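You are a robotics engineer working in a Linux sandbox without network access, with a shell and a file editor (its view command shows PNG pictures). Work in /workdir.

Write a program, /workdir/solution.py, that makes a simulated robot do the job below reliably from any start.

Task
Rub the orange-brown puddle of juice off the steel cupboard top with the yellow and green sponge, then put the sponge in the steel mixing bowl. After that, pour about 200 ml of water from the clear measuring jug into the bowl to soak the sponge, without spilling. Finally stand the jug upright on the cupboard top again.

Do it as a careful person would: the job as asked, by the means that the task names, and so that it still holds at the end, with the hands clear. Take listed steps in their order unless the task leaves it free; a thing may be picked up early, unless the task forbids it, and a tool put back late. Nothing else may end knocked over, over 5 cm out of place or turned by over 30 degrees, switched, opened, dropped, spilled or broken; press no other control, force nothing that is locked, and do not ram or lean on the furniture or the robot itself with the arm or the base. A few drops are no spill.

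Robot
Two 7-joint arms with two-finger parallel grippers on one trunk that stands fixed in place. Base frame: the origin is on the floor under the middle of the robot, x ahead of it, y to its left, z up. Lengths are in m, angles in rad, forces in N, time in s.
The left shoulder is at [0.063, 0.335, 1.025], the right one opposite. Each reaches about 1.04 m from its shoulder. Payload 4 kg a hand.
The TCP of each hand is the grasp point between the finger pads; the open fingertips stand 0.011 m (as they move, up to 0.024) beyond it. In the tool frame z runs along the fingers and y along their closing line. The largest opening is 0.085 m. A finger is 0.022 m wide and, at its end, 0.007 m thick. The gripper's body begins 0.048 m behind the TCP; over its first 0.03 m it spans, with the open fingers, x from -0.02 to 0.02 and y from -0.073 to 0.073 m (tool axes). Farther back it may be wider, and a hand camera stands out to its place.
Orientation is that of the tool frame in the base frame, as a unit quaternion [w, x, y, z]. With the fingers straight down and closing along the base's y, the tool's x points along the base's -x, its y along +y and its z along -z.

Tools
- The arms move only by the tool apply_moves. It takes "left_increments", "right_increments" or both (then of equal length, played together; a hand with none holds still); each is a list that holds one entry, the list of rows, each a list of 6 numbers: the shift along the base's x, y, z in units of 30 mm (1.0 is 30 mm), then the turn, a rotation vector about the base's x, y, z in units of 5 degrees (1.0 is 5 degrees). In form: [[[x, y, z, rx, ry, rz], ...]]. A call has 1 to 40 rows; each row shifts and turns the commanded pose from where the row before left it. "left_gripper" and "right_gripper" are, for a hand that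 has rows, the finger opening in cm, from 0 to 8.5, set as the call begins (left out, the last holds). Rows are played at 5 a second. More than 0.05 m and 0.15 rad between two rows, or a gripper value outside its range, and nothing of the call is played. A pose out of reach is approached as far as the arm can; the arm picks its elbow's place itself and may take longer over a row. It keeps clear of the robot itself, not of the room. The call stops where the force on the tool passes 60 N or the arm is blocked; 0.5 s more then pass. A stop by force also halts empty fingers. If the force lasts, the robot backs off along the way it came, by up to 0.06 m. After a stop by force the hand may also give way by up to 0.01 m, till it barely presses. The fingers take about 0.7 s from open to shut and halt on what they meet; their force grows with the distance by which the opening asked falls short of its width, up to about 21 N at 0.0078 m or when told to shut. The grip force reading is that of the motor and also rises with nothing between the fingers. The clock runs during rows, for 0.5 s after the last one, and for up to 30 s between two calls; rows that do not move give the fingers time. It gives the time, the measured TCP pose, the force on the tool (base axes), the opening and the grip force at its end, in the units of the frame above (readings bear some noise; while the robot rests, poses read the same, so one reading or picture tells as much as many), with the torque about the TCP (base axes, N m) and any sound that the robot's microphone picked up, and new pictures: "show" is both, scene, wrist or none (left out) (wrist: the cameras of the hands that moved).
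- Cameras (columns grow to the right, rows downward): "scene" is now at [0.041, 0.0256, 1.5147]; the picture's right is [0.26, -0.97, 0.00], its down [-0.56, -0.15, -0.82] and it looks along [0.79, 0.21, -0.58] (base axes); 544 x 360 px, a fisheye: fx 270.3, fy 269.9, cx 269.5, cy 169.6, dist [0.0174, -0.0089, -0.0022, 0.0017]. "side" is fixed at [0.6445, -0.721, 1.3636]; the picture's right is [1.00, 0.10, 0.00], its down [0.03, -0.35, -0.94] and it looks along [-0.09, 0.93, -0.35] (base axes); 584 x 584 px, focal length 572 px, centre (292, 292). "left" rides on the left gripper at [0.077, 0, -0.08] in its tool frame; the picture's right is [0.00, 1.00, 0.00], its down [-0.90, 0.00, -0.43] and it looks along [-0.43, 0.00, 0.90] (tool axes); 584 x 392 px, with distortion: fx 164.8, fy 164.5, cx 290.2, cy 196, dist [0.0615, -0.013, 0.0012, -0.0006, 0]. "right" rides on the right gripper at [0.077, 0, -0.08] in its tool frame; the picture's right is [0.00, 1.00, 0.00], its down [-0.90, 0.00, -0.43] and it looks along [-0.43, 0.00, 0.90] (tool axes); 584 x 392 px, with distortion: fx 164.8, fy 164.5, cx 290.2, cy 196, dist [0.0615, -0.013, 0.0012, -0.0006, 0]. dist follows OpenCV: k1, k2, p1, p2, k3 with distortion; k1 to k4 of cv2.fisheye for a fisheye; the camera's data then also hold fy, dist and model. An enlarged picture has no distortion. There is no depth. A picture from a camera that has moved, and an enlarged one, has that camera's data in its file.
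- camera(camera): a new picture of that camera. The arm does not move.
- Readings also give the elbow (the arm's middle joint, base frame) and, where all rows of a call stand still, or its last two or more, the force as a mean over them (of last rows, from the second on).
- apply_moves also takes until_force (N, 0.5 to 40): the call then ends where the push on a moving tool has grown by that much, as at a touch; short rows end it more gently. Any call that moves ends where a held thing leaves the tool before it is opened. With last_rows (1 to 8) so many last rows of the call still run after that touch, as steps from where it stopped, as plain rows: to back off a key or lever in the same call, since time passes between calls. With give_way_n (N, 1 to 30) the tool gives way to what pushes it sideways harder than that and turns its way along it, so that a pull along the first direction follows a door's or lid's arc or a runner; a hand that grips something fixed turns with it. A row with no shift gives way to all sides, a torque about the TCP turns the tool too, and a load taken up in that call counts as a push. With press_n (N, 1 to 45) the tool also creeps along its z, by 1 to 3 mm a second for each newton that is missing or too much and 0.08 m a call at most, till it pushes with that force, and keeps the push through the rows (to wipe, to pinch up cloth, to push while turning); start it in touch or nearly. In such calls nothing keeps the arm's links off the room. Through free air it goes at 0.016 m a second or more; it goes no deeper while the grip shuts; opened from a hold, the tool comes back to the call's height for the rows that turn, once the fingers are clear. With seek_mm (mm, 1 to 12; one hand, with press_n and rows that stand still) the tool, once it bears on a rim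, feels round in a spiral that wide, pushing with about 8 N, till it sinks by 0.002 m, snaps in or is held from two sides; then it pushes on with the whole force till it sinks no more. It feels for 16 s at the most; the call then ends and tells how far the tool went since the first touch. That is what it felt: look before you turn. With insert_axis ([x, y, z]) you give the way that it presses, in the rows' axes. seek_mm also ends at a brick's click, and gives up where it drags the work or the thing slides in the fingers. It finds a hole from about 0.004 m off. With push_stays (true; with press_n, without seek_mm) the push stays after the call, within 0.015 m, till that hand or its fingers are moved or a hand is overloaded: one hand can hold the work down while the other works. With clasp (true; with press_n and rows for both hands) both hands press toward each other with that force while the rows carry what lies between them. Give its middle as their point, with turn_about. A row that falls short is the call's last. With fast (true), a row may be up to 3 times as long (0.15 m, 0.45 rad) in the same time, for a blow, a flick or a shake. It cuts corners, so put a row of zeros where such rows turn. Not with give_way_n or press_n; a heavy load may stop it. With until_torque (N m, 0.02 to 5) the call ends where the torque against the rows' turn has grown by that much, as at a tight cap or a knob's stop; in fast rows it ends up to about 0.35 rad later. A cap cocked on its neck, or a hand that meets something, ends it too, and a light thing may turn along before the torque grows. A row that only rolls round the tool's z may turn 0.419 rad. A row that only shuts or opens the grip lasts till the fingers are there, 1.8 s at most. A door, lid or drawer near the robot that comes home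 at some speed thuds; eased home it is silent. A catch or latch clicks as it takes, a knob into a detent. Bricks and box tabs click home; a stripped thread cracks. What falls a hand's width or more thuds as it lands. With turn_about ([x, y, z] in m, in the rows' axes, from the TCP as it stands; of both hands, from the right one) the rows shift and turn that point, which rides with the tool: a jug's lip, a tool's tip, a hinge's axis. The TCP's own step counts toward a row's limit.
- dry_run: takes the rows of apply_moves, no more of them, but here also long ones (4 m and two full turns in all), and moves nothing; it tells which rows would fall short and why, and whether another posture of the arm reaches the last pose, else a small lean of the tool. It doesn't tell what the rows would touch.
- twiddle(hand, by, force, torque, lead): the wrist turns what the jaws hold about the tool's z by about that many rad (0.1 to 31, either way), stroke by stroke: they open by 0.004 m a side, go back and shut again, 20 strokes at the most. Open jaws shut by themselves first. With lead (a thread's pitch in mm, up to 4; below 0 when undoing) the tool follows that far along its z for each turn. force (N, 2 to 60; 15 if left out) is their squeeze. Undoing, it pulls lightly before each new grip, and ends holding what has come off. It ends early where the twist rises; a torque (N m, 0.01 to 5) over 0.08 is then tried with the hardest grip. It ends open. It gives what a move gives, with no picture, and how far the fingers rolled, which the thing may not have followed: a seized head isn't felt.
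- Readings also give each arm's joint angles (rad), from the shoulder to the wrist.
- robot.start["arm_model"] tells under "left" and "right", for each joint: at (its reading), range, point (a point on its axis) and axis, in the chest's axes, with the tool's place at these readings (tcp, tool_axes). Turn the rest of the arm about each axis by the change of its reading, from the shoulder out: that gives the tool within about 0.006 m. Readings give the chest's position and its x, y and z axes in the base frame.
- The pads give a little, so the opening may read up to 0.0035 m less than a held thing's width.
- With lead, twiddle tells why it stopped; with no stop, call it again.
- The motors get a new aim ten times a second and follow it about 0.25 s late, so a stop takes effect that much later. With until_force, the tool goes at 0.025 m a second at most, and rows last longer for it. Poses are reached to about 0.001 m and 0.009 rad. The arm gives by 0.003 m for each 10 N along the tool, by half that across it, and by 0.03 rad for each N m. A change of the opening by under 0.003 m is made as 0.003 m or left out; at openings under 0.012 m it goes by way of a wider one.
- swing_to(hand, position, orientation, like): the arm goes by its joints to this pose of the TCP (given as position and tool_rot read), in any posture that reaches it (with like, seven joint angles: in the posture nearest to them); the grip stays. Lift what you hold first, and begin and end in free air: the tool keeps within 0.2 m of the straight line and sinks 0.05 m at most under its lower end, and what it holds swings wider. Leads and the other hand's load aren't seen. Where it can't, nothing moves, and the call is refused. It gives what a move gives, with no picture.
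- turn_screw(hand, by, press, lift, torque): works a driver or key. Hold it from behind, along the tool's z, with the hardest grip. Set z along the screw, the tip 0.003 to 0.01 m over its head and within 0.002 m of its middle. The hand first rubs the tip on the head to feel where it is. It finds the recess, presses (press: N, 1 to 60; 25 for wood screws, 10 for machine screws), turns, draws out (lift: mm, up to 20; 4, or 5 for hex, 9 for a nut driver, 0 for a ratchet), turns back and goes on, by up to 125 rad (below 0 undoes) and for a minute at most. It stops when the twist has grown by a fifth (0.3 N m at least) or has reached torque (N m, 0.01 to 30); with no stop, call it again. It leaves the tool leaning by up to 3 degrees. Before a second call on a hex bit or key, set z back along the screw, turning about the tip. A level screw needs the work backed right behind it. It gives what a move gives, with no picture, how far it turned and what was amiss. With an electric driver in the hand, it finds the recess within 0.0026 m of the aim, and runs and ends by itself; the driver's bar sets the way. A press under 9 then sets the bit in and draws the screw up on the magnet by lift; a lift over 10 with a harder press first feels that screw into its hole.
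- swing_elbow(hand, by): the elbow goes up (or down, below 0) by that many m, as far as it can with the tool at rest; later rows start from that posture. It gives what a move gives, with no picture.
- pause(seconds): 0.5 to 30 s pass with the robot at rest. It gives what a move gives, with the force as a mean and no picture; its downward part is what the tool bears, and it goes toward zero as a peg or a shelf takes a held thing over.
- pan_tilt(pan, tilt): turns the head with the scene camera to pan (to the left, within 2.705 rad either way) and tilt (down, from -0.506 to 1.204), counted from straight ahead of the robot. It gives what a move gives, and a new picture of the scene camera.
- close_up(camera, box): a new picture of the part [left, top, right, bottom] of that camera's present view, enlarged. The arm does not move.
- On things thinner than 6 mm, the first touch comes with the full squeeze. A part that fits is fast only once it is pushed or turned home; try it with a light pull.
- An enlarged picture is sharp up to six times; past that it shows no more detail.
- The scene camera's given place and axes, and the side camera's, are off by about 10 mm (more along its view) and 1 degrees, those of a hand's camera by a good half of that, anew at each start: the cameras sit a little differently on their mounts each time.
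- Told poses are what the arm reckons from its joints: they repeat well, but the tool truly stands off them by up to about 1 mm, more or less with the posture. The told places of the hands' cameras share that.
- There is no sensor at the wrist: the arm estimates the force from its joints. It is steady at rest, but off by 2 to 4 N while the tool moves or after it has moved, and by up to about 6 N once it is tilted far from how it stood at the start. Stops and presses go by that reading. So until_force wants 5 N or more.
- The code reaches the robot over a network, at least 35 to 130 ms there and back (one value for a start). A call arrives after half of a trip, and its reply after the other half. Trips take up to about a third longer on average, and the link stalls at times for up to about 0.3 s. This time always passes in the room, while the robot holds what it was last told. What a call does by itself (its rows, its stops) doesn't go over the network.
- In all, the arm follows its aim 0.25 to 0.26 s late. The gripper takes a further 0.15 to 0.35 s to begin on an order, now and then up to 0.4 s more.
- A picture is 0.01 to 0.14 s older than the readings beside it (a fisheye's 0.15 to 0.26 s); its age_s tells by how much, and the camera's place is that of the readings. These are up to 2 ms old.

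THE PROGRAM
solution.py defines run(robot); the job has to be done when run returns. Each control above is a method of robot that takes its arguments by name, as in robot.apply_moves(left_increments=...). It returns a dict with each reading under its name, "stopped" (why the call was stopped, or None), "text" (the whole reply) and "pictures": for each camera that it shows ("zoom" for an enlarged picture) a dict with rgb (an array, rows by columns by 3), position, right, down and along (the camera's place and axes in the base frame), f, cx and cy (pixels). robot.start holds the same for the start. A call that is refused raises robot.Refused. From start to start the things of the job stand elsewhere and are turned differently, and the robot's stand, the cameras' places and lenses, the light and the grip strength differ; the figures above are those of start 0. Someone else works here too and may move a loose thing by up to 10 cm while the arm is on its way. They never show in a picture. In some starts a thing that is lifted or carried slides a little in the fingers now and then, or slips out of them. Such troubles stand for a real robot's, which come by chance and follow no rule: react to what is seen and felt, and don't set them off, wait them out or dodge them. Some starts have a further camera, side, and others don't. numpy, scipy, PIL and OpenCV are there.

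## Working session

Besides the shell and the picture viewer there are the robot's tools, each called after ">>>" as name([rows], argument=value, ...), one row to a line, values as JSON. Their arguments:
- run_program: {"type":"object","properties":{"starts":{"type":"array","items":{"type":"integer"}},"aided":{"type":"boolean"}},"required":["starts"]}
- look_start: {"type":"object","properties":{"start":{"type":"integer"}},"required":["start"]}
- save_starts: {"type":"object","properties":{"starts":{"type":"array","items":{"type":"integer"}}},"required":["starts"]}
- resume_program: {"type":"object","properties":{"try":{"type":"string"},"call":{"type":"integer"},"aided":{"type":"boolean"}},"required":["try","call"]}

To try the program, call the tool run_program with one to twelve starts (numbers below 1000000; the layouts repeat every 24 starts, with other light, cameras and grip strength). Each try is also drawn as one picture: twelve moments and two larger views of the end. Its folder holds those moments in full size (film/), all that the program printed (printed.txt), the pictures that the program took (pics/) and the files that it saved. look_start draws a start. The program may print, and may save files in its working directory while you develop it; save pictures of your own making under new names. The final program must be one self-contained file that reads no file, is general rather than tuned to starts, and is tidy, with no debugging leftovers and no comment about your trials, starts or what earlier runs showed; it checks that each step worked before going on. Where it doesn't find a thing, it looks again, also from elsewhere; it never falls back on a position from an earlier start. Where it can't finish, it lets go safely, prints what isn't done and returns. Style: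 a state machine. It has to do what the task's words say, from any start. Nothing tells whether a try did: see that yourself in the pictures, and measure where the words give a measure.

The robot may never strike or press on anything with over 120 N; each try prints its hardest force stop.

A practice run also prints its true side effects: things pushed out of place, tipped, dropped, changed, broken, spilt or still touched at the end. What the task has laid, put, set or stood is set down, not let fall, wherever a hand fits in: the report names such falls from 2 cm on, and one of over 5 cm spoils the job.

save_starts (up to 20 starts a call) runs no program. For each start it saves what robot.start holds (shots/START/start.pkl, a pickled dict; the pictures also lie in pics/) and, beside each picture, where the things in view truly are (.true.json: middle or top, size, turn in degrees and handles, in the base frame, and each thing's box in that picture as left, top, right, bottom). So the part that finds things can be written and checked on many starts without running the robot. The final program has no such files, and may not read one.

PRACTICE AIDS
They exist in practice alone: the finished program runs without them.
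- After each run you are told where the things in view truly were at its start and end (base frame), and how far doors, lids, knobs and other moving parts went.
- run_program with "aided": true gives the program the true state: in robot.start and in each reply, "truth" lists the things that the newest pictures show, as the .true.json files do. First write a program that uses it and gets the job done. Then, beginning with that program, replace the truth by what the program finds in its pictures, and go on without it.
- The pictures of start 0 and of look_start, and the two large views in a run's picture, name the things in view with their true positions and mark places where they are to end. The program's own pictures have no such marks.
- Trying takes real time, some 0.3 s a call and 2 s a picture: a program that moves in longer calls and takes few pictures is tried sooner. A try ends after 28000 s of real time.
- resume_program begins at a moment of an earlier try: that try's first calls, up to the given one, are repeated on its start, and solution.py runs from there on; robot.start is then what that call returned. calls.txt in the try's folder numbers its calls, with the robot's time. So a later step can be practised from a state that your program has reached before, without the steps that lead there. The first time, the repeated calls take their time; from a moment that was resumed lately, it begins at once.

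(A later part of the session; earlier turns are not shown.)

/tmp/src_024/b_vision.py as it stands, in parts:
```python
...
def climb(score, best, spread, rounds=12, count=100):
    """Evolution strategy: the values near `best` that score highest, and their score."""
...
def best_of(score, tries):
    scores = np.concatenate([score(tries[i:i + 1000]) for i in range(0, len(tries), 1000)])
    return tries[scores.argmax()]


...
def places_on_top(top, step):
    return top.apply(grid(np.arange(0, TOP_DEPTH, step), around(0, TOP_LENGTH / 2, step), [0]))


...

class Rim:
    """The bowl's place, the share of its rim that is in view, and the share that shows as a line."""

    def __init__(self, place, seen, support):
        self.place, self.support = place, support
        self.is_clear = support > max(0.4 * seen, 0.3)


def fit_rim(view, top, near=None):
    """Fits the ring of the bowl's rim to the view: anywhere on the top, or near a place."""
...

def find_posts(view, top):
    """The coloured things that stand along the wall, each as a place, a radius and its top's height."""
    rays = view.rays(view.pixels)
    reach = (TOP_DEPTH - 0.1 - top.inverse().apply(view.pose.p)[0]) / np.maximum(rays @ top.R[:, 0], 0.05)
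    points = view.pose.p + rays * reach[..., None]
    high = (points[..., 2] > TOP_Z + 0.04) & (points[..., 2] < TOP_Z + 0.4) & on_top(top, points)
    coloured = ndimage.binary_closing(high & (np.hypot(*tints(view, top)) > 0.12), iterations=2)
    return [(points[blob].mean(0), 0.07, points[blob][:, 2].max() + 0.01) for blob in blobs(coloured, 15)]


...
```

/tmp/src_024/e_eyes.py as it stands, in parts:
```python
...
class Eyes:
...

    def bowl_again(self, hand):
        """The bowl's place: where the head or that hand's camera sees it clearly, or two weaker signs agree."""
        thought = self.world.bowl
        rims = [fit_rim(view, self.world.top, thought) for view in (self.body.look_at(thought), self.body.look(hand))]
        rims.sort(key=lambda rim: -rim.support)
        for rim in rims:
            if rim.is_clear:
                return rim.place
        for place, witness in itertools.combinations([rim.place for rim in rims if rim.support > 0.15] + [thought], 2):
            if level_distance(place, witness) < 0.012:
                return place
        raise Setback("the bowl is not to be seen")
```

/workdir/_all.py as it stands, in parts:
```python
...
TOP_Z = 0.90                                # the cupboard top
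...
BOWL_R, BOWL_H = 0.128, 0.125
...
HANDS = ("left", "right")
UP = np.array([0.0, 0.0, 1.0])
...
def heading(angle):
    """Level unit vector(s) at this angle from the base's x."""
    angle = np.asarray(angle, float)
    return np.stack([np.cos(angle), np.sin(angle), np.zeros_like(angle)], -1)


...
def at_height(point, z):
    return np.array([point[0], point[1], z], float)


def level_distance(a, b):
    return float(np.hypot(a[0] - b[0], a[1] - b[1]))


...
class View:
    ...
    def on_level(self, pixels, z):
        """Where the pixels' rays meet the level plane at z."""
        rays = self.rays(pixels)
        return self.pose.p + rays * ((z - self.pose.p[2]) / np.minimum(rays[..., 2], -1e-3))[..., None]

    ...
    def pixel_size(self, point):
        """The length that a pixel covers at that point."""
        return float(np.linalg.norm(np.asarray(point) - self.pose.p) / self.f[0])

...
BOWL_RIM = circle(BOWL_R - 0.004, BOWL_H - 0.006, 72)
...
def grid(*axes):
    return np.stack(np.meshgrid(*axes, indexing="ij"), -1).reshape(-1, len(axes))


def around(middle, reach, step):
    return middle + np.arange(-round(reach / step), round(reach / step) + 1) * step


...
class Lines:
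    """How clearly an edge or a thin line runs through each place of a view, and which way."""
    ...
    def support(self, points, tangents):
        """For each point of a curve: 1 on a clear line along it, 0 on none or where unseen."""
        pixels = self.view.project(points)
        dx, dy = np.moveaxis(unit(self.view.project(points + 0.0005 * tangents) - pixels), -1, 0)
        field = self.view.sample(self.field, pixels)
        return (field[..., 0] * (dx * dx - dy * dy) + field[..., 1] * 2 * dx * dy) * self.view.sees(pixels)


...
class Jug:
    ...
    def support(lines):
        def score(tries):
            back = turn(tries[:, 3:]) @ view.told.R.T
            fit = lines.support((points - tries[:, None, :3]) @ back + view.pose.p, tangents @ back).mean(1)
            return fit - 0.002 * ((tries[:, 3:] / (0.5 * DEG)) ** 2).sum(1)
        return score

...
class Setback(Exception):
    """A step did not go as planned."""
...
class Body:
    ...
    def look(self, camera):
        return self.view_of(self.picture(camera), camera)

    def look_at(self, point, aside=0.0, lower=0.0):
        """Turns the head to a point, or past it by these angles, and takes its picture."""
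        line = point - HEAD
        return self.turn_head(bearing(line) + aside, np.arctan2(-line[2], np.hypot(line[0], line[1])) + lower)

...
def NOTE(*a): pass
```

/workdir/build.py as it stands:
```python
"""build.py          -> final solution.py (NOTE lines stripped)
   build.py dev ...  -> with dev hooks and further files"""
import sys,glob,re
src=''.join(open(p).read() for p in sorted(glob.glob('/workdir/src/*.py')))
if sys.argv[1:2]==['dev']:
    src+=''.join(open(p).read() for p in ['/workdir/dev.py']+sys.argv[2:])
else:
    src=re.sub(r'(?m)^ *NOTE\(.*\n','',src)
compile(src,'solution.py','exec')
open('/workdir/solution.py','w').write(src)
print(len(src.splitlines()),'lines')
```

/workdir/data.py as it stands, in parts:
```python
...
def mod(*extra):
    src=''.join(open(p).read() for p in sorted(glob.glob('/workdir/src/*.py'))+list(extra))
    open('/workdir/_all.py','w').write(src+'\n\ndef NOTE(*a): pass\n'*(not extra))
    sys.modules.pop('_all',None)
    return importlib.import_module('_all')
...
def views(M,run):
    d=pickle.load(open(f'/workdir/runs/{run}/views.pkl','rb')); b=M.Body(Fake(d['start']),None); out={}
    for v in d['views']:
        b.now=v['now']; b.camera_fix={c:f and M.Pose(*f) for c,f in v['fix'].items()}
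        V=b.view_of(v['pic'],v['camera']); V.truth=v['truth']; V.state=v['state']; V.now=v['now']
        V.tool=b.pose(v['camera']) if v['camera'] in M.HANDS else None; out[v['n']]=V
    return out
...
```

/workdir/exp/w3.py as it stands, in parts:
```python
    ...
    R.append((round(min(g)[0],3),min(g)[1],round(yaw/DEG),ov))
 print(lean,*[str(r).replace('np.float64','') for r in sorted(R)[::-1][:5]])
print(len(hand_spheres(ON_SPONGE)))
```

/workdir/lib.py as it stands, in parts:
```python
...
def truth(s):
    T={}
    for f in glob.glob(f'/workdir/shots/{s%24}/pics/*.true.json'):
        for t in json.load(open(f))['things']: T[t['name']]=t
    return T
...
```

>>> run_program(starts=[19,24,25,26,27,28,29,30,31,32,34,35], aided=true)

```text
start 19: the program ran to its end; ended at 393 s after 143 calls; force stops 0; side effects: none; picture: runs/026_start19/film.png
truly, at the start (base frame, m): sponge middle [0.613, -0.355, 0.916]; bowl top [0.632, 0.343, 0.904], turned -77.0 degrees; measuring jug middle [0.763, -0.049, 0.972], turned 5.0 degrees; steel mixing bowl middle [0.632, 0.343, 0.962], turned -77.0 degrees
truly, at the end (base frame, m): sponge middle [0.634, 0.344, 0.92]; measuring jug middle [0.748, -0.036, 0.972], turned 38.0 degrees; steel mixing bowl middle [0.632, 0.343, 0.962], turned -77.0 degrees; steel cupboard top top [0.792, -0.05, 0.9], turned -90.0 degrees
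truly, parts that move: right steel cupboard sliding door slides from 0 (shut) to 640 (open) mm: 0 at the start, 0 to 0 on the way, 0 at the end; left steel cupboard sliding door slides from 0 (shut) to 640 (open) mm: 0 at the start, 0 to 0 on the way, 0 at the end
Poured about 219 ml.

start 24: the program ran to its end; ended at 300 s after 126 calls; force stops 0; side effects: none; picture: runs/026_start24/film.png
truly, at the start (base frame, m): sponge middle [0.732, -0.164, 0.916]; bowl top [0.556, 0.222, 0.904], turned 169.0 degrees; measuring jug middle [0.869, 0.178, 0.972], turned -50.0 degrees; steel mixing bowl middle [0.556, 0.222, 0.962], turned 169.0 degrees; steel cupboard top top [0.742, -0.05, 0.9], turned -90.0 degrees
truly, at the end (base frame, m): sponge middle [0.568, 0.23, 0.923]; bowl top [0.556, 0.222, 0.904], turned 169.0 degrees; measuring jug middle [0.79, 0.153, 0.972], turned -63.0 degrees; steel mixing bowl middle [0.556, 0.222, 0.962], turned 169.0 degrees; steel cupboard top top [0.742, -0.05, 0.9], turned -90.0 degrees
truly, parts that move: left steel cupboard sliding door slides from 0 (shut) to 640 (open) mm: 0 at the start, 0 to 0 on the way, 0 at the end
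Poured about 201 ml.

start 25: the program ran to its end; ended at 362 s after 144 calls; force stops 0; side effects: none; picture: runs/026_start25/film.png
truly, at the start (base frame, m): sponge middle [0.7, -0.267, 0.916]; bowl top [0.643, 0.258, 0.904], turned -84.0 degrees; measuring jug middle [0.941, 0.119, 0.972], turned 154.0 degrees; steel mixing bowl middle [0.643, 0.258, 0.962], turned -84.0 degrees; steel cupboard top top [0.742, -0.05, 0.9], turned -90.0 degrees
truly, at the end (base frame, m): sponge middle [0.643, 0.26, 0.92]; measuring jug middle [0.789, 0.059, 0.972], turned 163.0 degrees; steel mixing bowl middle [0.643, 0.258, 0.962], turned -84.0 degrees; steel cupboard top top [0.742, -0.05, 0.9], turned -90.0 degrees
truly, parts that move: left steel cupboard sliding door slides from 0 (shut) to 640 (open) mm: 0 at the start, 0 to 0 on the way, 0 at the end
Poured about 193 ml.

start 26: the program ran to its end; ended at 262 s after 104 calls; force stops 0; side effects: none; picture: runs/026_start26/film.png
truly, at the start (base frame, m): sponge middle [0.531, -0.474, 0.916]; bowl top [0.669, 0.153, 0.904], turned 162.0 degrees; measuring jug middle [0.964, -0.145, 0.972], turned -81.0 degrees; steel mixing bowl middle [0.669, 0.153, 0.962], turned 162.0 degrees; steel cupboard top top [0.792, -0.1, 0.9], turned -90.0 degrees
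truly, at the end (base frame, m): sponge middle [0.685, 0.16, 0.925]; bowl top [0.669, 0.153, 0.904], turned 162.0 degrees; measuring jug middle [0.898, -0.147, 0.972], turned -76.0 degrees; steel mixing bowl middle [0.669, 0.153, 0.962], turned 162.0 degrees; steel cupboard top top [0.792, -0.1, 0.9], turned -90.0 degrees
truly, parts that move: right steel cupboard sliding door slides from 0 (shut) to 640 (open) mm: 0 at the start, 0 to 0 on the way, 0 at the end; left steel cupboard sliding door slides from 0 (shut) to 640 (open) mm: 0 at the start, 0 to 0 on the way, 0 at the end
Poured about 218 ml.

start 27: the program ran to its end; ended at 325 s after 122 calls; force stops 0; side effects: none; picture: runs/026_start27/film.png
truly, at the start (base frame, m): sponge middle [0.554, -0.475, 0.916]; bowl top [0.559, 0.208, 0.904], turned -11.0 degrees; measuring jug middle [0.964, -0.159, 0.972], turned 27.0 degrees; steel mixing bowl middle [0.559, 0.208, 0.962], turned -11.0 degrees; steel cupboard top top [0.742, -0.1, 0.9], turned -90.0 degrees
truly, at the end (base frame, m): sponge middle [0.566, 0.212, 0.92]; bowl top [0.559, 0.208, 0.904], turned -11.0 degrees; measuring jug middle [0.768, -0.113, 0.972], turned 54.0 degrees; steel mixing bowl middle [0.559, 0.208, 0.962], turned -11.0 degrees; steel cupboard top top [0.742, -0.1, 0.9], turned -90.0 degrees
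truly, parts that move: spray bottle trigger turns from 0 (shut) to 20 (open) degrees: -0 at the start, -0 to -0 on the way, -0 at the end; right steel cupboard sliding door slides from 0 (shut) to 640 (open) mm: 0 at the start, 0 to 0 on the way, 0 at the end; left steel cupboard sliding door slides from 0 (shut) to 640 (open) mm: 0 at the start, 0 to 0 on the way, 0 at the end
Poured about 192 ml.

start 28: the program ran to its end; ended at 323 s after 124 calls; force stops 0; side effects: none; picture: runs/026_start28/film.png
truly, at the start (base frame, m): sponge middle [0.696, -0.339, 0.916]; bowl top [0.645, 0.295, 0.904], turned 17.0 degrees; measuring jug middle [0.794, -0.111, 0.972], turned 156.0 degrees; steel mixing bowl middle [0.645, 0.295, 0.962], turned 17.0 degrees; steel cupboard top top [0.792, -0.1, 0.9], turned -90.0 degrees
truly, at the end (base frame, m): sponge middle [0.647, 0.299, 0.92]; bowl top [0.645, 0.295, 0.904], turned 17.0 degrees; measuring jug middle [0.797, -0.108, 0.972], turned 148.0 degrees; steel mixing bowl middle [0.645, 0.295, 0.962], turned 17.0 degrees; steel cupboard top top [0.792, -0.1, 0.9], turned -90.0 degrees
truly, parts that move: right steel cupboard sliding door slides from 0 (shut) to 640 (open) mm: 0 at the start, 0 to 0 on the way, 0 at the end; left steel cupboard sliding door slides from 0 (shut) to 640 (open) mm: 0 at the start, 0 to 0 on the way, 0 at the end
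Poured about 208 ml.

start 29: the program ran to its end; ended at 330 s after 125 calls; force stops 0; side effects: none; picture: runs/026_start29/film.png
truly, at the start (base frame, m): sponge middle [0.785, -0.239, 0.916]; bowl top [0.601, 0.27, 0.904], turned -7.0 degrees; measuring jug middle [0.85, 0.031, 0.972], turned 112.0 degrees; steel mixing bowl middle [0.601, 0.27, 0.962], turned -7.0 degrees; steel cupboard top top [0.742, -0.05, 0.9], turned -90.0 degrees
truly, at the end (base frame, m): sponge middle [0.604, 0.273, 0.92]; bowl top [0.601, 0.27, 0.904], turned -8.0 degrees; measuring jug middle [0.849, 0.024, 0.972], turned 110.0 degrees; steel mixing bowl middle [0.601, 0.27, 0.962], turned -8.0 degrees; steel cupboard top top [0.742, -0.05, 0.9], turned -90.0 degrees
truly, parts that move: left steel cupboard sliding door slides from 0 (shut) to 640 (open) mm: 0 at the start, 0 to 0 on the way, 0 at the end
Poured about 203 ml.

start 30: the program ran to its end; ended at 523 s after 205 calls; force stops 0; side effects: none; picture: runs/026_start30/film.png
truly, at the start (base frame, m): sponge middle [0.486, -0.219, 0.916]; bowl top [0.649, 0.309, 0.904], turned 18.0 degrees; measuring jug middle [0.769, -0.154, 0.972], turned -98.0 degrees; steel mixing bowl middle [0.649, 0.309, 0.962], turned 18.0 degrees; steel cupboard top top [0.742, -0.05, 0.9], turned -90.0 degrees
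truly, at the end (base frame, m): sponge middle [0.649, 0.313, 0.92]; bowl top [0.649, 0.309, 0.904], turned 18.0 degrees; measuring jug middle [0.682, -0.067, 0.972], turned -96.0 degrees; steel mixing bowl middle [0.649, 0.309, 0.962], turned 18.0 degrees; steel cupboard top top [0.742, -0.05, 0.9], turned -90.0 degrees
truly, parts that move: right steel cupboard sliding door slides from 0 (shut) to 640 (open) mm: 0 at the start, 0 to 0 on the way, 0 at the end; left steel cupboard sliding door slides from 0 (shut) to 640 (open) mm: 0 at the start, 0 to 0 on the way, 0 at the end
carry_jug: the bowl is not to be seen
carry_jug: the bowl is not to be seen
carry_jug: the bowl is not to be seen
Poured about 204 ml.

start 31: the program ran to its end; ended at 263 s after 102 calls; force stops 0; side effects: none; picture: runs/026_start31/film.png
truly, at the start (base frame, m): sponge middle [0.61, -0.32, 0.916]; bowl top [0.582, 0.26, 0.904], turned 50.0 degrees; measuring jug middle [0.878, -0.207, 0.972], turned 155.0 degrees; steel mixing bowl middle [0.582, 0.26, 0.962], turned 50.0 degrees; steel cupboard top top [0.742, -0.05, 0.9], turned -90.0 degrees
truly, at the end (base frame, m): sponge middle [0.592, 0.271, 0.924]; bowl top [0.582, 0.26, 0.904], turned 50.0 degrees; measuring jug middle [0.881, -0.215, 0.972], turned 152.0 degrees; steel mixing bowl middle [0.582, 0.26, 0.962], turned 50.0 degrees; steel cupboard top top [0.742, -0.05, 0.9], turned -90.0 degrees
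truly, parts that move: right steel cupboard sliding door slides from 0 (shut) to 640 (open) mm: 0 at the start, 0 to 0 on the way, 0 at the end; left steel cupboard sliding door slides from 0 (shut) to 640 (open) mm: 0 at the start, 0 to 0 on the way, 0 at the end; spray bottle trigger turns from 0 (shut) to 20 (open) degrees: -0 at the start, -0 to -0 on the way, -0 at the end
Poured about 208 ml.

start 32: the program ran to its end; ended at 377 s after 142 calls; force stops 0; side effects: none; picture: runs/026_start32/film.png
truly, at the start (base frame, m): sponge middle [0.782, -0.199, 0.916]; measuring jug middle [0.842, -0.004, 0.972], turned 139.0 degrees; steel mixing bowl middle [0.633, 0.38, 0.962], turned -60.0 degrees; steel cupboard top top [0.792, 0.0, 0.9], turned -90.0 degrees; spray bottle trigger middle [0.861, -0.68, 1.125], turned to -0.0 degrees (shut 0.0, open 20.0)
truly, at the end (base frame, m): sponge middle [0.639, 0.384, 0.92]; measuring jug middle [0.839, -0.005, 0.972], turned 112.0 degrees; steel mixing bowl middle [0.633, 0.38, 0.962], turned -60.0 degrees; steel cupboard top top [0.792, 0.0, 0.9], turned -90.0 degrees
truly, parts that move: spray bottle trigger turns from 0 (shut) to 20 (open) degrees: -0 at the start, -0 to -0 on the way, -0 at the end; left steel cupboard sliding door slides from 0 (shut) to 640 (open) mm: 0 at the start, 0 to 0 on the way, 0 at the end
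Poured about 206 ml.

start 34: the program ran to its end; ended at 333 s after 121 calls; force stops 0; side effects: none; picture: runs/026_start34/film.png
truly, at the start (base frame, m): sponge middle [0.547, -0.25, 0.916]; measuring jug middle [0.719, -0.135, 0.972], turned -62.0 degrees; steel mixing bowl middle [0.619, 0.409, 0.962], turned 98.0 degrees; steel cupboard top top [0.742, 0.0, 0.9], turned -90.0 degrees
truly, at the end (base frame, m): sponge middle [0.635, 0.413, 0.924]; measuring jug middle [0.696, -0.123, 0.972], turned -106.0 degrees; steel mixing bowl middle [0.619, 0.409, 0.962], turned 98.0 degrees; steel cupboard top top [0.742, 0.0, 0.9], turned -90.0 degrees
truly, parts that move: right steel cupboard sliding door slides from 0 (shut) to 640 (open) mm: 0 at the start, 0 to 0 on the way, 0 at the end; left steel cupboard sliding door slides from 0 (shut) to 640 (open) mm: 0 at the start, 0 to 0 on the way, 0 at the end
Poured about 196 ml.

start 35: the program ran to its end; ended at 317 s after 125 calls; force stops 0; side effects: none; picture: runs/026_start35/film.png
truly, at the start (base frame, m): sponge middle [0.527, -0.414, 0.916]; bowl top [0.701, 0.283, 0.904], turned -101.0 degrees; measuring jug middle [0.866, -0.236, 0.972], turned -137.0 degrees; steel mixing bowl middle [0.701, 0.283, 0.962], turned -101.0 degrees; steel cupboard top top [0.742, -0.1, 0.9], turned -90.0 degrees
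truly, at the end (base frame, m): sponge middle [0.705, 0.286, 0.92]; bowl top [0.701, 0.283, 0.904], turned -101.0 degrees; measuring jug middle [0.867, -0.232, 0.972], turned -134.0 degrees; steel mixing bowl middle [0.701, 0.283, 0.962], turned -101.0 degrees; steel cupboard top top [0.742, -0.1, 0.9], turned -90.0 degrees
truly, parts that move: right steel cupboard sliding door slides from 0 (shut) to 640 (open) mm: 0 at the start, 0 to 0 on the way, 0 at the end
Poured about 210 ml.
```

```bash
cd /workdir; python brief.py 026 | cut -c1-200; grep -h "^bowl" runs/026_start30/log.txt
```

```text
026_start19 S fs g g W c st lay S fs g g st S fj fr TURN S fj G G cj P sj G cj P sj G S fin
     gauge 466 470 347 251 | tilt 58.48>58.72 62.15>61.99 | left [] 1.0
     sponge in hand [ 2  0 21] [-1  0 17]
026_start24 S fs g g W c st S fj G G cj P sj G G cj P sj G S fin
     gauge 475 470 332 322 269 | tilt 58.48>58.58 60.86>61.22 | left [] 1.0
     sponge in hand [-2  0 19]
026_start25 S fs g g W c st lay S fs g g st S fj fr TURN S fj G G cj P sj G G cj P sj G S fin
     gauge 587 589 460 454 396 | tilt 53.21>53.38 55.96>55.62 | left [] 1.0
     sponge in hand [-1  0 18] [-4  0 18]
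026_start26 S fs g g W c st S fj G G cj P sj G cj P sj G S fin
     gauge 607 612 473 395 | tilt 52.22>52.50 54.89>54.73 | left [] 1.0
     sponge in hand [-5  0 18]
026_start27 S fs g g W c st S fj fr TURN S fj G G cj P sj G cj P sj G S fin
     gauge 557 560 425 368 | tilt 54.47>54.56 57.21>57.13 | left [] 1.0
     MOVED stand_jug measuring jug [ 0.771 -0.125  0.972] [ 0. 14.  0.]
     sponge in hand [ 1  1 16]
026_start28 S fs g g W c st lay S fs g g st S fj G G cj P sj G cj P sj G S fin
     gauge 634 635 527 427 | tilt 51.26>51.21 54.96>55.20 | left [] 1.0
     sponge in hand [-2  0 17]
026_start29 S fs g g W c st lay S fs g g st S fj G G cj P sj G cj P sj G S fin
     gauge 600 613 505 411 | tilt 52.18>52.15 55.89>56.09 | left [] 1.0
     sponge in hand [-3  0 17]
026_start30 S fs g g W c st S fj G G cj REC sj S fj G G cj REC sj S fj G G cj REC sj S fj G G cj P sj G cj P sj G S fin
     gauge 615 627 614 618 616 617 613 618 490 414 | tilt 51.98>52.08 54.95>54.89 | left [] 1.0
     ! carry_jug: the bowl is not to be seen x3
     sponge in hand [-3 -1 17]
026_start31 S fs g g W c st S fj G G cj P sj G cj P sj G S fin
     gauge 427 436 293 228 | tilt 60.06>60.33 62.94>62.96 | left [] 1.0
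     sponge in hand [-1  0 18]
026_start32 S fs g g W c st lay S fs g g st S fj fr TURN S fj G G cj P sj G cj P sj G S fin
     gauge 499 508 384 302 | tilt 56.76>57.29 60.56>60.34 | left [] 1.0
     sponge in hand [-2  1 17] [ 0  0 20]
026_start34 S fs g g W c st S fj fr TURN S fj G G cj P sj G cj P sj G S fin
     gauge 534 537 396 342 | tilt 55.46>55.49 57.90>58.02 | left [] 1.0
     sponge in hand [-5 -1 20]
026_start35 S fs g g W c st lay S fs g g st S fj G G cj P sj G cj P sj G S fin
     gauge 578 582 463 372 | tilt 53.51>53.49 56.77>57.09 | left [] 1.0
     sponge in hand [-1  0 18]
bowl scene [0.651 0.311 0.9  ] fit 0.73 seen 1.00 err [1.8 2.4]
bowl scene [0.65  0.311 0.9  ] fit 0.67 seen 0.92 err [0.7 2.4]
bowl left [0.649 0.309 0.9  ] fit 0.73 seen 0.72 err [0.1 0. ]
bowl scene [0.652 0.31  0.9  ] fit 0.73 seen 1.00 err [3.4 1.3]
bowl scene [0.587 0.307 0.9  ] fit 0.72 seen 0.21 err [-62.3  -1.5]
bowl left [0.695 0.42  0.9  ] fit 0.33 seen 1.00 err [ 45.9 111.5]
bowl scene [0.653 0.31  0.9  ] fit 0.72 seen 1.00 err [4.4 0.9]
bowl scene [0.595 0.306 0.9  ] fit 0.69 seen 0.22 err [-53.6  -2.5]
bowl left [0.708 0.425 0.9  ] fit 0.33 seen 1.00 err [ 59.2 116. ]
bowl scene [0.651 0.309 0.9  ] fit 0.68 seen 1.00 err [2.2 0.5]
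bowl scene [0.591 0.306 0.9  ] fit 0.65 seen 0.22 err [-58.3  -2.7]
bowl left [0.704 0.417 0.9  ] fit 0.33 seen 1.00 err [ 55.1 108.3]
bowl scene [0.653 0.31  0.9  ] fit 0.75 seen 1.00 err [4.1 1.4]
bowl scene [0.606 0.305 0.9  ] fit 0.56 seen 0.35 err [-42.9  -4.4]
bowl left [0.644 0.317 0.9  ] fit 0.51 seen 0.62 err [-5.5  8.2]
bowl scene [0.657 0.307 0.9  ] fit 0.65 seen 0.32 err [ 7.5 -1.6]
bowl left [0.651 0.307 0.9  ] fit 0.55 seen 0.65 err [ 1.5 -2.1]
```

```bash
cd /workdir; cat exp/ov2.py; grep -n -B3 "^bowl" runs/026_start30/log.txt | grep picture | tail -10
```

```text
import sys; sys.path.insert(0,'/workdir')
import data,cv2,numpy as np,mont
M=data.mod(); from _all import *
def overlay(v,j,im=None):
    eye=j.pose.inverse().apply(v.pose.p)
    pts=np.vstack(jug_body_lines(eye)+jug_turning_lines(eye))
    im=data.draw(v,j.pose.apply(pts),im=im); im=data.draw(v,j.pose.apply(UP*j.level)+circle(np.polyval(JUG_INSIDE,j.level),0,72),(0,0,255),im)
    return im
if __name__=='__main__':
    V=data.views(M,sys.argv[1]); ims=[]
    for n in map(int,sys.argv[2:]):
        v=V[n]; im=data.draw(v,np.zeros((0,3))); ims.append(im[...,::-1])
    mont.mont(ims,'/workdir/v/a.png',3,labels=sys.argv[2:])
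175-   #99 picture pan_tilt 
177-   #100 picture camera left
203-   #115 picture close_up scene
233-   #132 picture pan_tilt 
235-   #133 picture camera left
261-   #148 picture close_up scene
291-   #165 picture pan_tilt 
293-   #166 picture camera left
328-   #183 picture pan_tilt 
330-   #184 picture camera left
```

```bash
cd /workdir; python exp/ov2.py 026_start30 99 100 165 166 183 184
```

```text
(no output)
```

View /workdir/v/a.png

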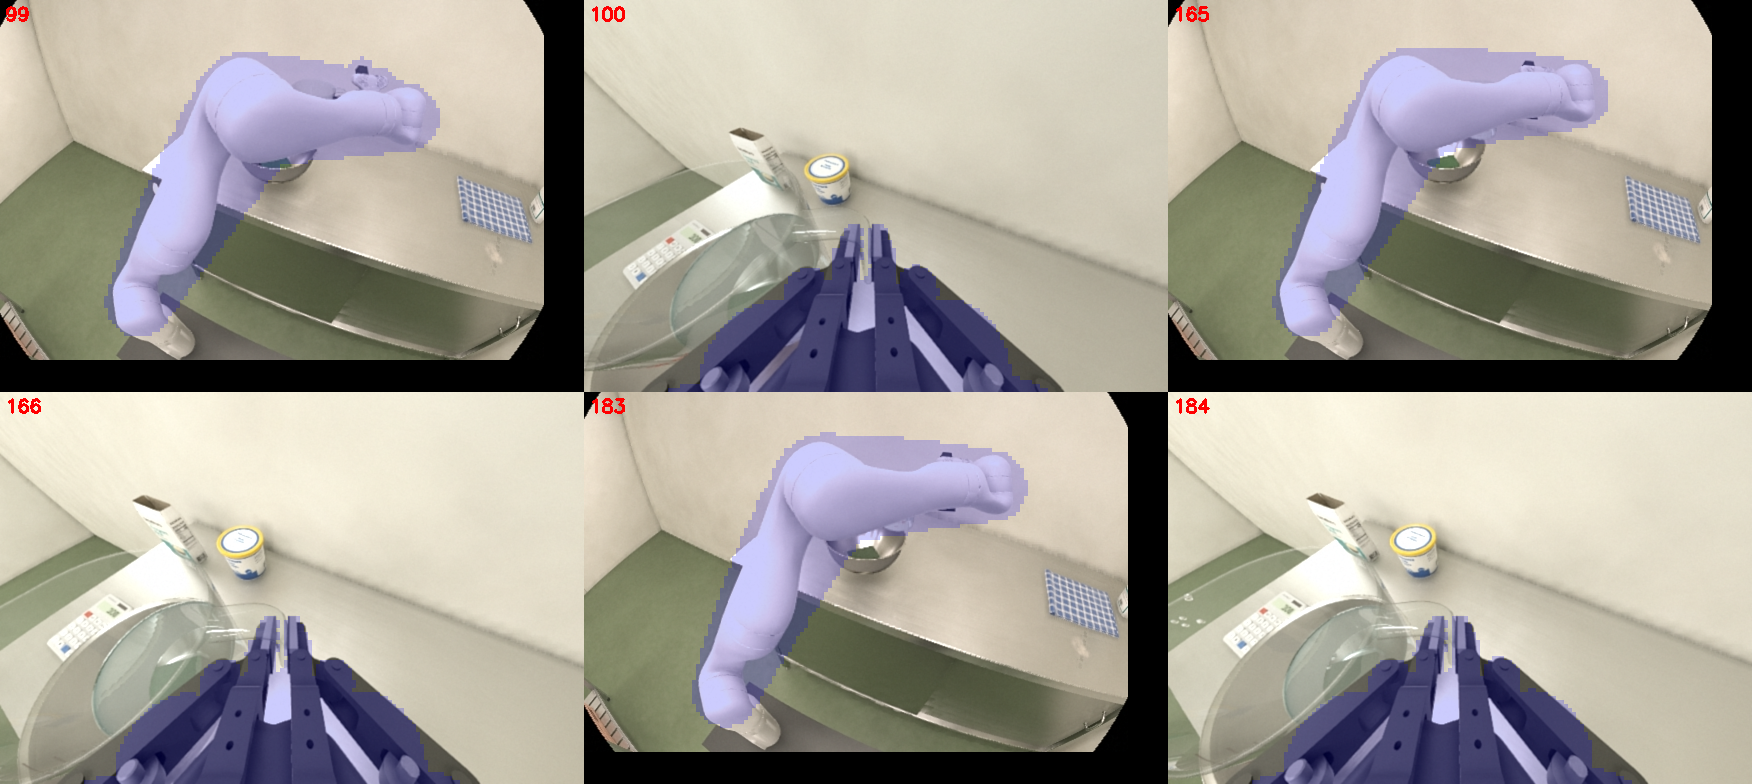

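```bash
cd /workdir/exp; cat > b1.py <<'E'
import sys,time,glob,pickle; sys.path.insert(0,'/workdir')
import data,cv2,numpy as np
M=data.mod()
from _all import *
np.set_printoptions(precision=3,suppress=True,linewidth=200)
def cases(pat):
    for d in sorted(glob.glob(f'/workdir/runs/{pat}')):
        run=d.split('/')[-1]; V=data.views(M,run)
        for n,v in V.items():
            if v.state in('carry_jug','stow_sponge') and v.camera=='scene' and n+1 in V and V[n+1].camera in HANDS:
                yield run,n,v,V[n+1],at_height(v.truth['steel mixing bowl']['centre'],.9)
if __name__=='__main__':
    C=list(cases('02[456]_start*'))
    for c in C:
        for v in c[2:4]: v.pixels=None; v.now=None
    pickle.dump(C,open('/tmp/bowlcases.pkl','wb')); print(len(C))
E
python b1.py; cat > b2.py <<'E'
from b1 import *
from multiprocessing import Pool
C=pickle.load(open('/tmp/bowlcases.pkl','rb'))
def f(c):
    run,n,a,b,p=c; G=grid(around(p[0],.15,.003),around(p[1],.15,.003)); S=[]
    for v in (a,b):
        px=v.pixel_size(p+UP*BOWL_H); L=Lines(v,max(.003/px,1.2),4.0)
        S.append(L.support(np.insert(G,2,TOP_Z,1)[:,None]+BOWL_RIM,np.cross(UP,BOWL_RIM)).mean(1))
    d=np.linalg.norm(G-p[:2],axis=1); J=S[0]+S[1]
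    return run,n,a.state,*[(s[d<.012].max().round(2),s[d>.025].max().round(2)) for s in (S[0],S[1],J)]
with Pool(8) as P: R=P.map(f,C)
R.sort(key=lambda r:r[5][0]-r[5][1])
for r in R[:22]: print(*[str(x).replace('np.float64','') for x in r])
print(len(R),max(r[5][1] for r in R),sorted(r[5][0] for r in R)[:10])
E
python b2.py
```

```text
109
026_start30 99 carry_jug ((0.08), (0.15)) ((0.21), (0.32)) ((0.27), (0.32))
026_start30 132 carry_jug ((0.07), (0.14)) ((0.25), (0.33)) ((0.3), (0.33))
026_start30 66 carry_jug ((0.07), (0.15)) ((0.26), (0.32)) ((0.32), (0.32))
024_start6 68 carry_jug ((0.07), (0.14)) ((0.3), (0.31)) ((0.35), (0.31))
025_start20 64 carry_jug ((0.16), (0.15)) ((0.27), (0.19)) ((0.42), (0.28))
026_start25 103 carry_jug ((0.18), (0.2)) ((0.29), (0.21)) ((0.47), (0.31))
026_start31 83 carry_jug ((0.12), (0.17)) ((0.31), (0.2)) ((0.39), (0.22))
025_start7 81 carry_jug ((0.11), (0.17)) ((0.34), (0.24)) ((0.44), (0.26))
026_start34 83 carry_jug ((0.18), (0.26)) ((0.29), (0.21)) ((0.47), (0.26))
024_start15 105 carry_jug ((0.11), (0.16)) ((0.34), (0.17)) ((0.44), (0.23))
025_start20 82 carry_jug ((0.17), (0.16)) ((0.26), (0.16)) ((0.43), (0.22))
024_start15 87 carry_jug ((0.15), (0.17)) ((0.32), (0.17)) ((0.46), (0.24))
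025_start7 63 carry_jug ((0.16), (0.17)) ((0.33), (0.24)) ((0.46), (0.24))
025_start1 103 carry_jug ((0.2), (0.17)) ((0.29), (0.17)) ((0.48), (0.24))
026_start30 165 carry_jug ((0.19), (0.19)) ((0.33), (0.23)) ((0.51), (0.26))
026_start31 65 carry_jug ((0.18), (0.17)) ((0.31), (0.2)) ((0.46), (0.21))
024_start16 75 carry_jug ((0.26), (0.24)) ((0.3), (0.22)) ((0.56), (0.3))
024_start10 83 carry_jug ((0.27), (0.21)) ((0.27), (0.21)) ((0.53), (0.26))
024_start6 101 carry_jug ((0.16), (0.18)) ((0.36), (0.22)) ((0.52), (0.25))
026_start28 105 carry_jug ((0.21), (0.2)) ((0.33), (0.21)) ((0.52), (0.25))
026_start30 183 carry_jug ((0.2), (0.18)) ((0.35), (0.2)) ((0.53), (0.26))
026_start32 122 carry_jug ((0.52), (0.4)) ((0.37), (0.18)) ((0.8), (0.53))
109 0.56 [np.float64(0.27), np.float64(0.3), np.float64(0.32), np.float64(0.35), np.float64(0.39), np.float64(0.42), np.float64(0.43), np.float64(0.44), np.float64(0.44), np.float64(0.46)]
```

```bash
cd /workdir; python - <<'E'
p='src/b_vision.py'; s=open(p).read()
a=s.index("class Rim:"); b=s.index("def find_posts")
s=s[:a]+'''def fit_rim(views, places):
    """Fits the ring of the bowl's rim to the views, near one of the places. Gives its place and its summed support."""
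    def rim(width, least_blur):
        pixels = [view.pixel_size(view.on_level(view.centre, TOP_Z + BOWL_H)) for view in views]
        every = [Lines(view, max(width / pixel, least_blur), 4.0) for view, pixel in zip(views, pixels)]
        return lambda tries: sum(lines.support(np.insert(tries, 2, TOP_Z, 1)[:, None] + BOWL_RIM,
                                               np.cross(UP, BOWL_RIM)).mean(1) for lines in every)

    place, support = climb(rim(0.003, 1.2), best_of(rim(0.005, 2.0), places[:, :2]), [0.004, 0.004], 6, 42)
    NOTE('bowl', '+'.join(v.camera for v in views), at_height(place, TOP_Z), support, len(places))
    return at_height(place, TOP_Z), support


def find_bowl(view, top):
    place, support = fit_rim([view], places_on_top(top, 0.006))
    return place if support > 0.4 else None


def find_bowl_again(views, thought):
    """The bowl's place, or None. Fainter signs will do where it was thought to be than elsewhere."""
    (here, for_here), (anywhere, for_anywhere) = (
        fit_rim(views, thought + grid(around(0, reach, 0.005), around(0, reach, 0.005), [0])) for reach in (0.005, 0.13))
    if for_here > max(0.75 * for_anywhere, 0.22):
        return here
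    return anywhere if for_anywhere > 0.38 else None


'''+s[b:]
open(p,'w').write(s)
p='src/e_eyes.py'; s=open(p).read()
a=s.index("    def bowl_again")
s=s[:a]+'''    def bowl_again(self, hand):
        """The bowl's place, by the head's camera and that hand's together."""
        place = find_bowl_again([self.body.look_at(self.world.bowl), self.body.look(hand)], self.world.bowl)
        if place is None:
            raise Setback("the bowl is not to be seen")
        return place
'''
open(p,'w').write(s)
E
cd exp; cat > b3.py <<'E'
from b1 import *
from multiprocessing import Pool
C=pickle.load(open('/tmp/bowlcases.pkl','rb'))
def f(c):
    run,n,a,b,p=c; rng=np.random.default_rng(n); out=[]
    for k in range(7):
        th=p+heading(rng.uniform(0,7))*(rng.uniform(.03,.1) if k>1 else 0.005)
        r=find_bowl_again([a,b],th); out.append(-1 if r is None else round(level_distance(r,p)*1000))
    return run,n,a.state,out
with Pool(8) as P: R=P.map(f,C)
for r in R:
    if min(r[3])<0 or max(r[3])>8: print(*r)
print(np.percentile([x for r in R for x in r[3][:2]],[50,90,100]))
E
python b3.py; grep -h "^bowl scene" ../runs/02[456]*/log.txt | grep "seen 1.00" | awk '{print $(NF-5),$(NF-4),$(NF-6)}' | grep -o "0\.[0-9][0-9]" | sort | head -5
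```

```text
024_start16 35 stow_sponge [2, 2, 2, 3, 2, 9, 5]
024_start18 37 stow_sponge [3, 3, 1, 3, 2, 11, 3]
024_start6 68 carry_jug [2, 2, -1, -1, -1, -1, 129]
024_start8 104 carry_jug [5, 5, 13, 5, 5, 3, 5]
025_start20 64 carry_jug [2, 2, 2, 2, 3, 9, 3]
025_start7 35 stow_sponge [1, 2, 1, 1, 2, 10, 2]
026_start19 104 carry_jug [2, 2, 1, 2, 10, 2, 8]
026_start24 66 carry_jug [7, 7, 7, 7, 16, 7, 6]
026_start26 66 carry_jug [1, 1, 12, 1, 1, 1, 1]
026_start30 66 carry_jug [5, 5, -1, -1, 123, -1, -1]
026_start30 99 carry_jug [11, 11, -1, -1, -1, -1, 11]
026_start30 132 carry_jug [4, 4, -1, -1, -1, -1, -1]
026_start32 104 carry_jug [5, 5, 5, 5, 5, 5, 11]
026_start35 87 carry_jug [7, 7, 6, 6, 6, 16, 7]
[ 3.  4. 11.]
0.52
0.52
0.52
0.52
0.53
```

```bash
cd /workdir; sed -i 's/return anywhere if for_anywhere > 0.38 else None/return anywhere if for_anywhere > 0.45 else None/' src/b_vision.py; python build.py dev
```

```text
1841 lines
```

>>> run_program(starts=[36,37,38,39,40,41,42,43,44,45,46,47])

```text
start 36: the program ran to its end; ended at 329 s after 123 calls; force stops 0; side effects: none; picture: runs/027_start36/film.png
truly, at the start (base frame, m): sponge middle [0.56, -0.3, 0.916]; measuring jug middle [0.941, -0.079, 0.972], turned -50.0 degrees; steel mixing bowl middle [0.705, 0.345, 0.962], turned -178.0 degrees; steel cupboard top top [0.792, 0.0, 0.9], turned -90.0 degrees
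truly, at the end (base frame, m): sponge middle [0.717, 0.347, 0.922]; bowl top [0.705, 0.345, 0.904], turned -178.0 degrees; measuring jug middle [0.852, -0.096, 0.972], turned -58.0 degrees; steel mixing bowl middle [0.705, 0.345, 0.962], turned -178.0 degrees; steel cupboard top top [0.792, 0.0, 0.9], turned -90.0 degrees
truly, parts that move: right steel cupboard sliding door slides from 0 (shut) to 640 (open) mm: 0 at the start, 0 to 0 on the way, 0 at the end; left steel cupboard sliding door slides from 0 (shut) to 640 (open) mm: 0 at the start, 0 to 0 on the way, 0 at the end; spray bottle trigger turns from 0 (shut) to 20 (open) degrees: -0 at the start, -0 to -0 on the way, -0 at the end
Poured about 208 ml.

start 37: the program ran to its end; ended at 318 s after 122 calls; force stops 0; side effects: none; picture: runs/027_start37/film.png
truly, at the start (base frame, m): sponge middle [0.664, -0.197, 0.916]; bowl top [0.628, 0.191, 0.904], turned 34.0 degrees; measuring jug middle [0.928, -0.262, 0.972], turned -166.0 degrees; steel mixing bowl middle [0.628, 0.191, 0.962], turned 34.0 degrees; steel cupboard top top [0.792, -0.05, 0.9], turned -90.0 degrees
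truly, at the end (base frame, m): sponge middle [0.639, 0.2, 0.924]; bowl top [0.628, 0.191, 0.904], turned 34.0 degrees; measuring jug middle [0.851, -0.259, 0.972], turned -132.0 degrees; steel mixing bowl middle [0.628, 0.191, 0.962], turned 34.0 degrees; steel cupboard top top [0.792, -0.05, 0.9], turned -90.0 degrees
truly, parts that move: left steel cupboard sliding door slides from 0 (shut) to 640 (open) mm: 0 at the start, 0 to 0 on the way, 0 at the end; spray bottle trigger turns from 0 (shut) to 20 (open) degrees: -0 at the start, -0 to -0 on the way, -0 at the end
Poured about 208 ml.

start 38: the program ran to its end; ended at 326 s after 126 calls; force stops 0; side effects: none; picture: runs/027_start38/film.png
truly, at the start (base frame, m): sponge middle [0.804, -0.231, 0.916]; bowl top [0.587, 0.351, 0.904], turned -74.0 degrees; measuring jug middle [0.961, -0.034, 0.972], turned -101.0 degrees; steel mixing bowl middle [0.587, 0.351, 0.962], turned -74.0 degrees; steel cupboard top top [0.742, 0.0, 0.9], turned -90.0 degrees
truly, at the end (base frame, m): sponge middle [0.589, 0.351, 0.92]; bowl top [0.587, 0.351, 0.904], turned -74.0 degrees; measuring jug middle [0.888, -0.043, 0.972], turned -97.0 degrees; steel mixing bowl middle [0.587, 0.351, 0.962], turned -74.0 degrees; steel cupboard top top [0.742, 0.0, 0.9], turned -90.0 degrees
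truly, parts that move: left steel cupboard sliding door slides from 0 (shut) to 640 (open) mm: 0 at the start, 0 to 0 on the way, 0 at the end
Poured about 214 ml.

start 39: the program ran to its end; ended at 333 s after 126 calls; force stops 0; side effects: none; picture: runs/027_start39/film.png
truly, at the start (base frame, m): sponge middle [0.528, -0.303, 0.916]; bowl top [0.591, 0.274, 0.904], turned 170.0 degrees; measuring jug middle [0.898, -0.091, 0.972], turned 121.0 degrees; steel mixing bowl middle [0.591, 0.274, 0.962], turned 170.0 degrees; steel cupboard top top [0.742, -0.05, 0.9], turned -90.0 degrees
truly, at the end (base frame, m): sponge middle [0.591, 0.273, 0.92]; bowl top [0.591, 0.274, 0.904], turned 170.0 degrees; measuring jug middle [0.899, -0.1, 0.972], turned 121.0 degrees; steel mixing bowl middle [0.591, 0.274, 0.962], turned 170.0 degrees; steel cupboard top top [0.742, -0.05, 0.9], turned -90.0 degrees
truly, parts that move: right steel cupboard sliding door slides from 0 (shut) to 640 (open) mm: 0 at the start, 0 to 0 on the way, 0 at the end; left steel cupboard sliding door slides from 0 (shut) to 640 (open) mm: 0 at the start, 0 to 0 on the way, 0 at the end
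Poured about 213 ml.

start 40: the program ran to its end; ended at 298 s after 114 calls; force stops 0; side effects: none; picture: runs/027_start40/film.png
truly, at the start (base frame, m): sponge middle [0.465, -0.592, 0.916]; measuring jug middle [0.626, -0.8, 0.972], turned 139.0 degrees; steel mixing bowl middle [0.709, -0.213, 0.962], turned 167.0 degrees; steel cupboard top top [0.525, -0.595, 0.9], turned -135.0 degrees
truly, at the end (base frame, m): sponge middle [0.711, -0.213, 0.92]; measuring jug middle [0.535, -0.71, 0.972], turned 116.0 degrees; steel mixing bowl middle [0.709, -0.213, 0.962], turned 167.0 degrees; steel cupboard top top [0.525, -0.595, 0.9], turned -135.0 degrees
truly, parts that move: left steel cupboard sliding door slides from 0 (shut) to 640 (open) mm: 0 at the start, 0 to 0 on the way, 0 at the end
Poured about 190 ml.

start 41: the program ran to its end; ended at 350 s after 137 calls; force stops 0; side effects: none; picture: runs/027_start41/film.png
truly, at the start (base frame, m): sponge middle [0.781, -0.314, 0.916]; bowl top [0.634, 0.323, 0.904], turned -151.0 degrees; measuring jug middle [0.718, -0.129, 0.972], turned -48.0 degrees; steel mixing bowl middle [0.634, 0.323, 0.962], turned -151.0 degrees
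truly, at the end (base frame, m): sponge middle [0.637, 0.326, 0.92]; bowl top [0.634, 0.323, 0.904], turned -151.0 degrees; measuring jug middle [0.571, -0.477, 0.972], turned -73.0 degrees; steel mixing bowl middle [0.634, 0.323, 0.962], turned -151.0 degrees; steel cupboard top top [0.742, -0.1, 0.9], turned -90.0 degrees
truly, parts that move: left steel cupboard sliding door slides from 0 (shut) to 640 (open) mm: 0 at the start, 0 to 0 on the way, 0 at the end; spray bottle trigger turns from 0 (shut) to 20 (open) degrees: -0 at the start, -0 to -0 on the way, -0 at the end
grip_jug: the jug is not before the hand
fetch_jug: no clear way for the right arm
Poured about 218 ml.

start 42: the program ran to its end; ended at 332 s after 124 calls; force stops 0; side effects: none; picture: runs/027_start42/film.png
truly, at the start (base frame, m): sponge middle [0.713, -0.111, 0.916]; bowl top [0.574, 0.16, 0.904], turned 147.0 degrees; measuring jug middle [0.923, -0.102, 0.972], turned -180.0 degrees; steel mixing bowl middle [0.574, 0.16, 0.962], turned 147.0 degrees; steel cupboard top top [0.742, -0.1, 0.9], turned -90.0 degrees
truly, at the end (base frame, m): sponge middle [0.582, 0.168, 0.922]; bowl top [0.574, 0.16, 0.904], turned 147.0 degrees; measuring jug middle [0.865, -0.104, 0.972], turned 144.0 degrees; steel mixing bowl middle [0.574, 0.16, 0.962], turned 147.0 degrees; steel cupboard top top [0.742, -0.1, 0.9], turned -90.0 degrees
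truly, parts that move: left steel cupboard sliding door slides from 0 (shut) to 640 (open) mm: 0 at the start, 0 to 0 on the way, 0 at the end
Poured about 202 ml.

start 43: the program ran to its end; ended at 393 s after 145 calls; force stops 0; side effects: none; picture: runs/027_start43/film.png
truly, at the start (base frame, m): sponge middle [0.613, -0.355, 0.916]; bowl top [0.632, 0.343, 0.904], turned -77.0 degrees; measuring jug middle [0.763, -0.049, 0.972], turned 5.0 degrees; steel mixing bowl middle [0.632, 0.343, 0.962], turned -77.0 degrees; steel cupboard top top [0.792, -0.05, 0.9], turned -90.0 degrees
truly, at the end (base frame, m): sponge middle [0.633, 0.342, 0.92]; measuring jug middle [0.692, -0.05, 0.972], turned 28.0 degrees; steel mixing bowl middle [0.632, 0.343, 0.962], turned -77.0 degrees; steel cupboard top top [0.792, -0.05, 0.9], turned -90.0 degrees
truly, parts that move: right steel cupboard sliding door slides from 0 (shut) to 640 (open) mm: 0 at the start, 0 to 0 on the way, 0 at the end; left steel cupboard sliding door slides from 0 (shut) to 640 (open) mm: 0 at the start, 0 to 0 on the way, 0 at the end
Poured about 198 ml.

start 44: the program ran to its end; ended at 266 s after 102 calls; force stops 0; side effects: none; picture: runs/027_start44/film.png
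truly, at the start (base frame, m): sponge middle [0.655, 0.041, 0.916]; measuring jug middle [0.86, 0.035, 0.972], turned 165.0 degrees; steel mixing bowl middle [0.68, 0.298, 0.962], turned -95.0 degrees; steel cupboard top top [0.742, 0.0, 0.9], turned -90.0 degrees
truly, at the end (base frame, m): sponge middle [0.68, 0.297, 0.92]; bowl top [0.68, 0.298, 0.904], turned -95.0 degrees; measuring jug middle [0.828, 0.021, 0.972], turned 159.0 degrees; steel mixing bowl middle [0.68, 0.298, 0.962], turned -95.0 degrees; steel cupboard top top [0.742, 0.0, 0.9], turned -90.0 degrees
Poured about 223 ml.

start 45: the program ran to its end; ended at 316 s after 120 calls; force stops 0; side effects: none; picture: runs/027_start45/film.png
truly, at the start (base frame, m): sponge middle [0.745, -0.241, 0.916]; bowl top [0.576, 0.202, 0.904], turned -122.0 degrees; measuring jug middle [0.93, -0.078, 0.972], turned -44.0 degrees; steel mixing bowl middle [0.576, 0.202, 0.962], turned -122.0 degrees; steel cupboard top top [0.742, -0.05, 0.9], turned -90.0 degrees
truly, at the end (base frame, m): sponge middle [0.585, 0.21, 0.922]; bowl top [0.576, 0.202, 0.904], turned -122.0 degrees; measuring jug middle [0.803, -0.083, 0.972], turned -54.0 degrees; steel mixing bowl middle [0.576, 0.202, 0.962], turned -122.0 degrees; steel cupboard top top [0.742, -0.05, 0.9], turned -90.0 degrees
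truly, parts that move: left steel cupboard sliding door slides from 0 (shut) to 640 (open) mm: 0 at the start, 0 to 0 on the way, 0 at the end
Poured about 208 ml.

start 46: the program ran to its end; ended at 276 s after 105 calls; force stops 0; side effects: none; picture: runs/027_start46/film.png
truly, at the start (base frame, m): sponge middle [0.698, 0.014, 0.916]; bowl top [0.586, 0.311, 0.904], turned 18.0 degrees; measuring jug middle [0.872, -0.065, 0.972], turned 56.0 degrees; steel mixing bowl middle [0.586, 0.311, 0.962], turned 18.0 degrees; steel cupboard top top [0.742, -0.05, 0.9], turned -90.0 degrees
truly, at the end (base frame, m): sponge middle [0.597, 0.31, 0.922]; bowl top [0.586, 0.311, 0.904], turned 18.0 degrees; measuring jug middle [0.811, -0.049, 0.972], turned 51.0 degrees; steel mixing bowl middle [0.586, 0.311, 0.962], turned 18.0 degrees; steel cupboard top top [0.742, -0.05, 0.9], turned -90.0 degrees
truly, parts that move: left steel cupboard sliding door slides from 0 (shut) to 640 (open) mm: 0 at the start, 0 to 0 on the way, 0 at the end
Poured about 215 ml.

start 47: the program ran to its end; ended at 284 s after 106 calls; force stops 0; side effects: none; picture: runs/027_start47/film.png
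truly, at the start (base frame, m): sponge middle [0.574, -0.243, 0.916]; bowl top [0.665, 0.27, 0.904], turned -25.0 degrees; measuring jug middle [0.829, -0.035, 0.972], turned 86.0 degrees; steel mixing bowl middle [0.665, 0.27, 0.962], turned -25.0 degrees; steel cupboard top top [0.742, -0.05, 0.9], turned -90.0 degrees
truly, at the end (base frame, m): sponge middle [0.677, 0.269, 0.922]; measuring jug middle [0.834, -0.04, 0.972], turned 83.0 degrees; steel mixing bowl middle [0.665, 0.27, 0.962], turned -25.0 degrees; steel cupboard top top [0.742, -0.05, 0.9], turned -90.0 degrees
truly, parts that move: right steel cupboard sliding door slides from 0 (shut) to 640 (open) mm: 0 at the start, 0 to 0 on the way, 0 at the end; left steel cupboard sliding door slides from 0 (shut) to 640 (open) mm: 0 at the start, 0 to 0 on the way, 0 at the end
Poured about 208 ml.
```

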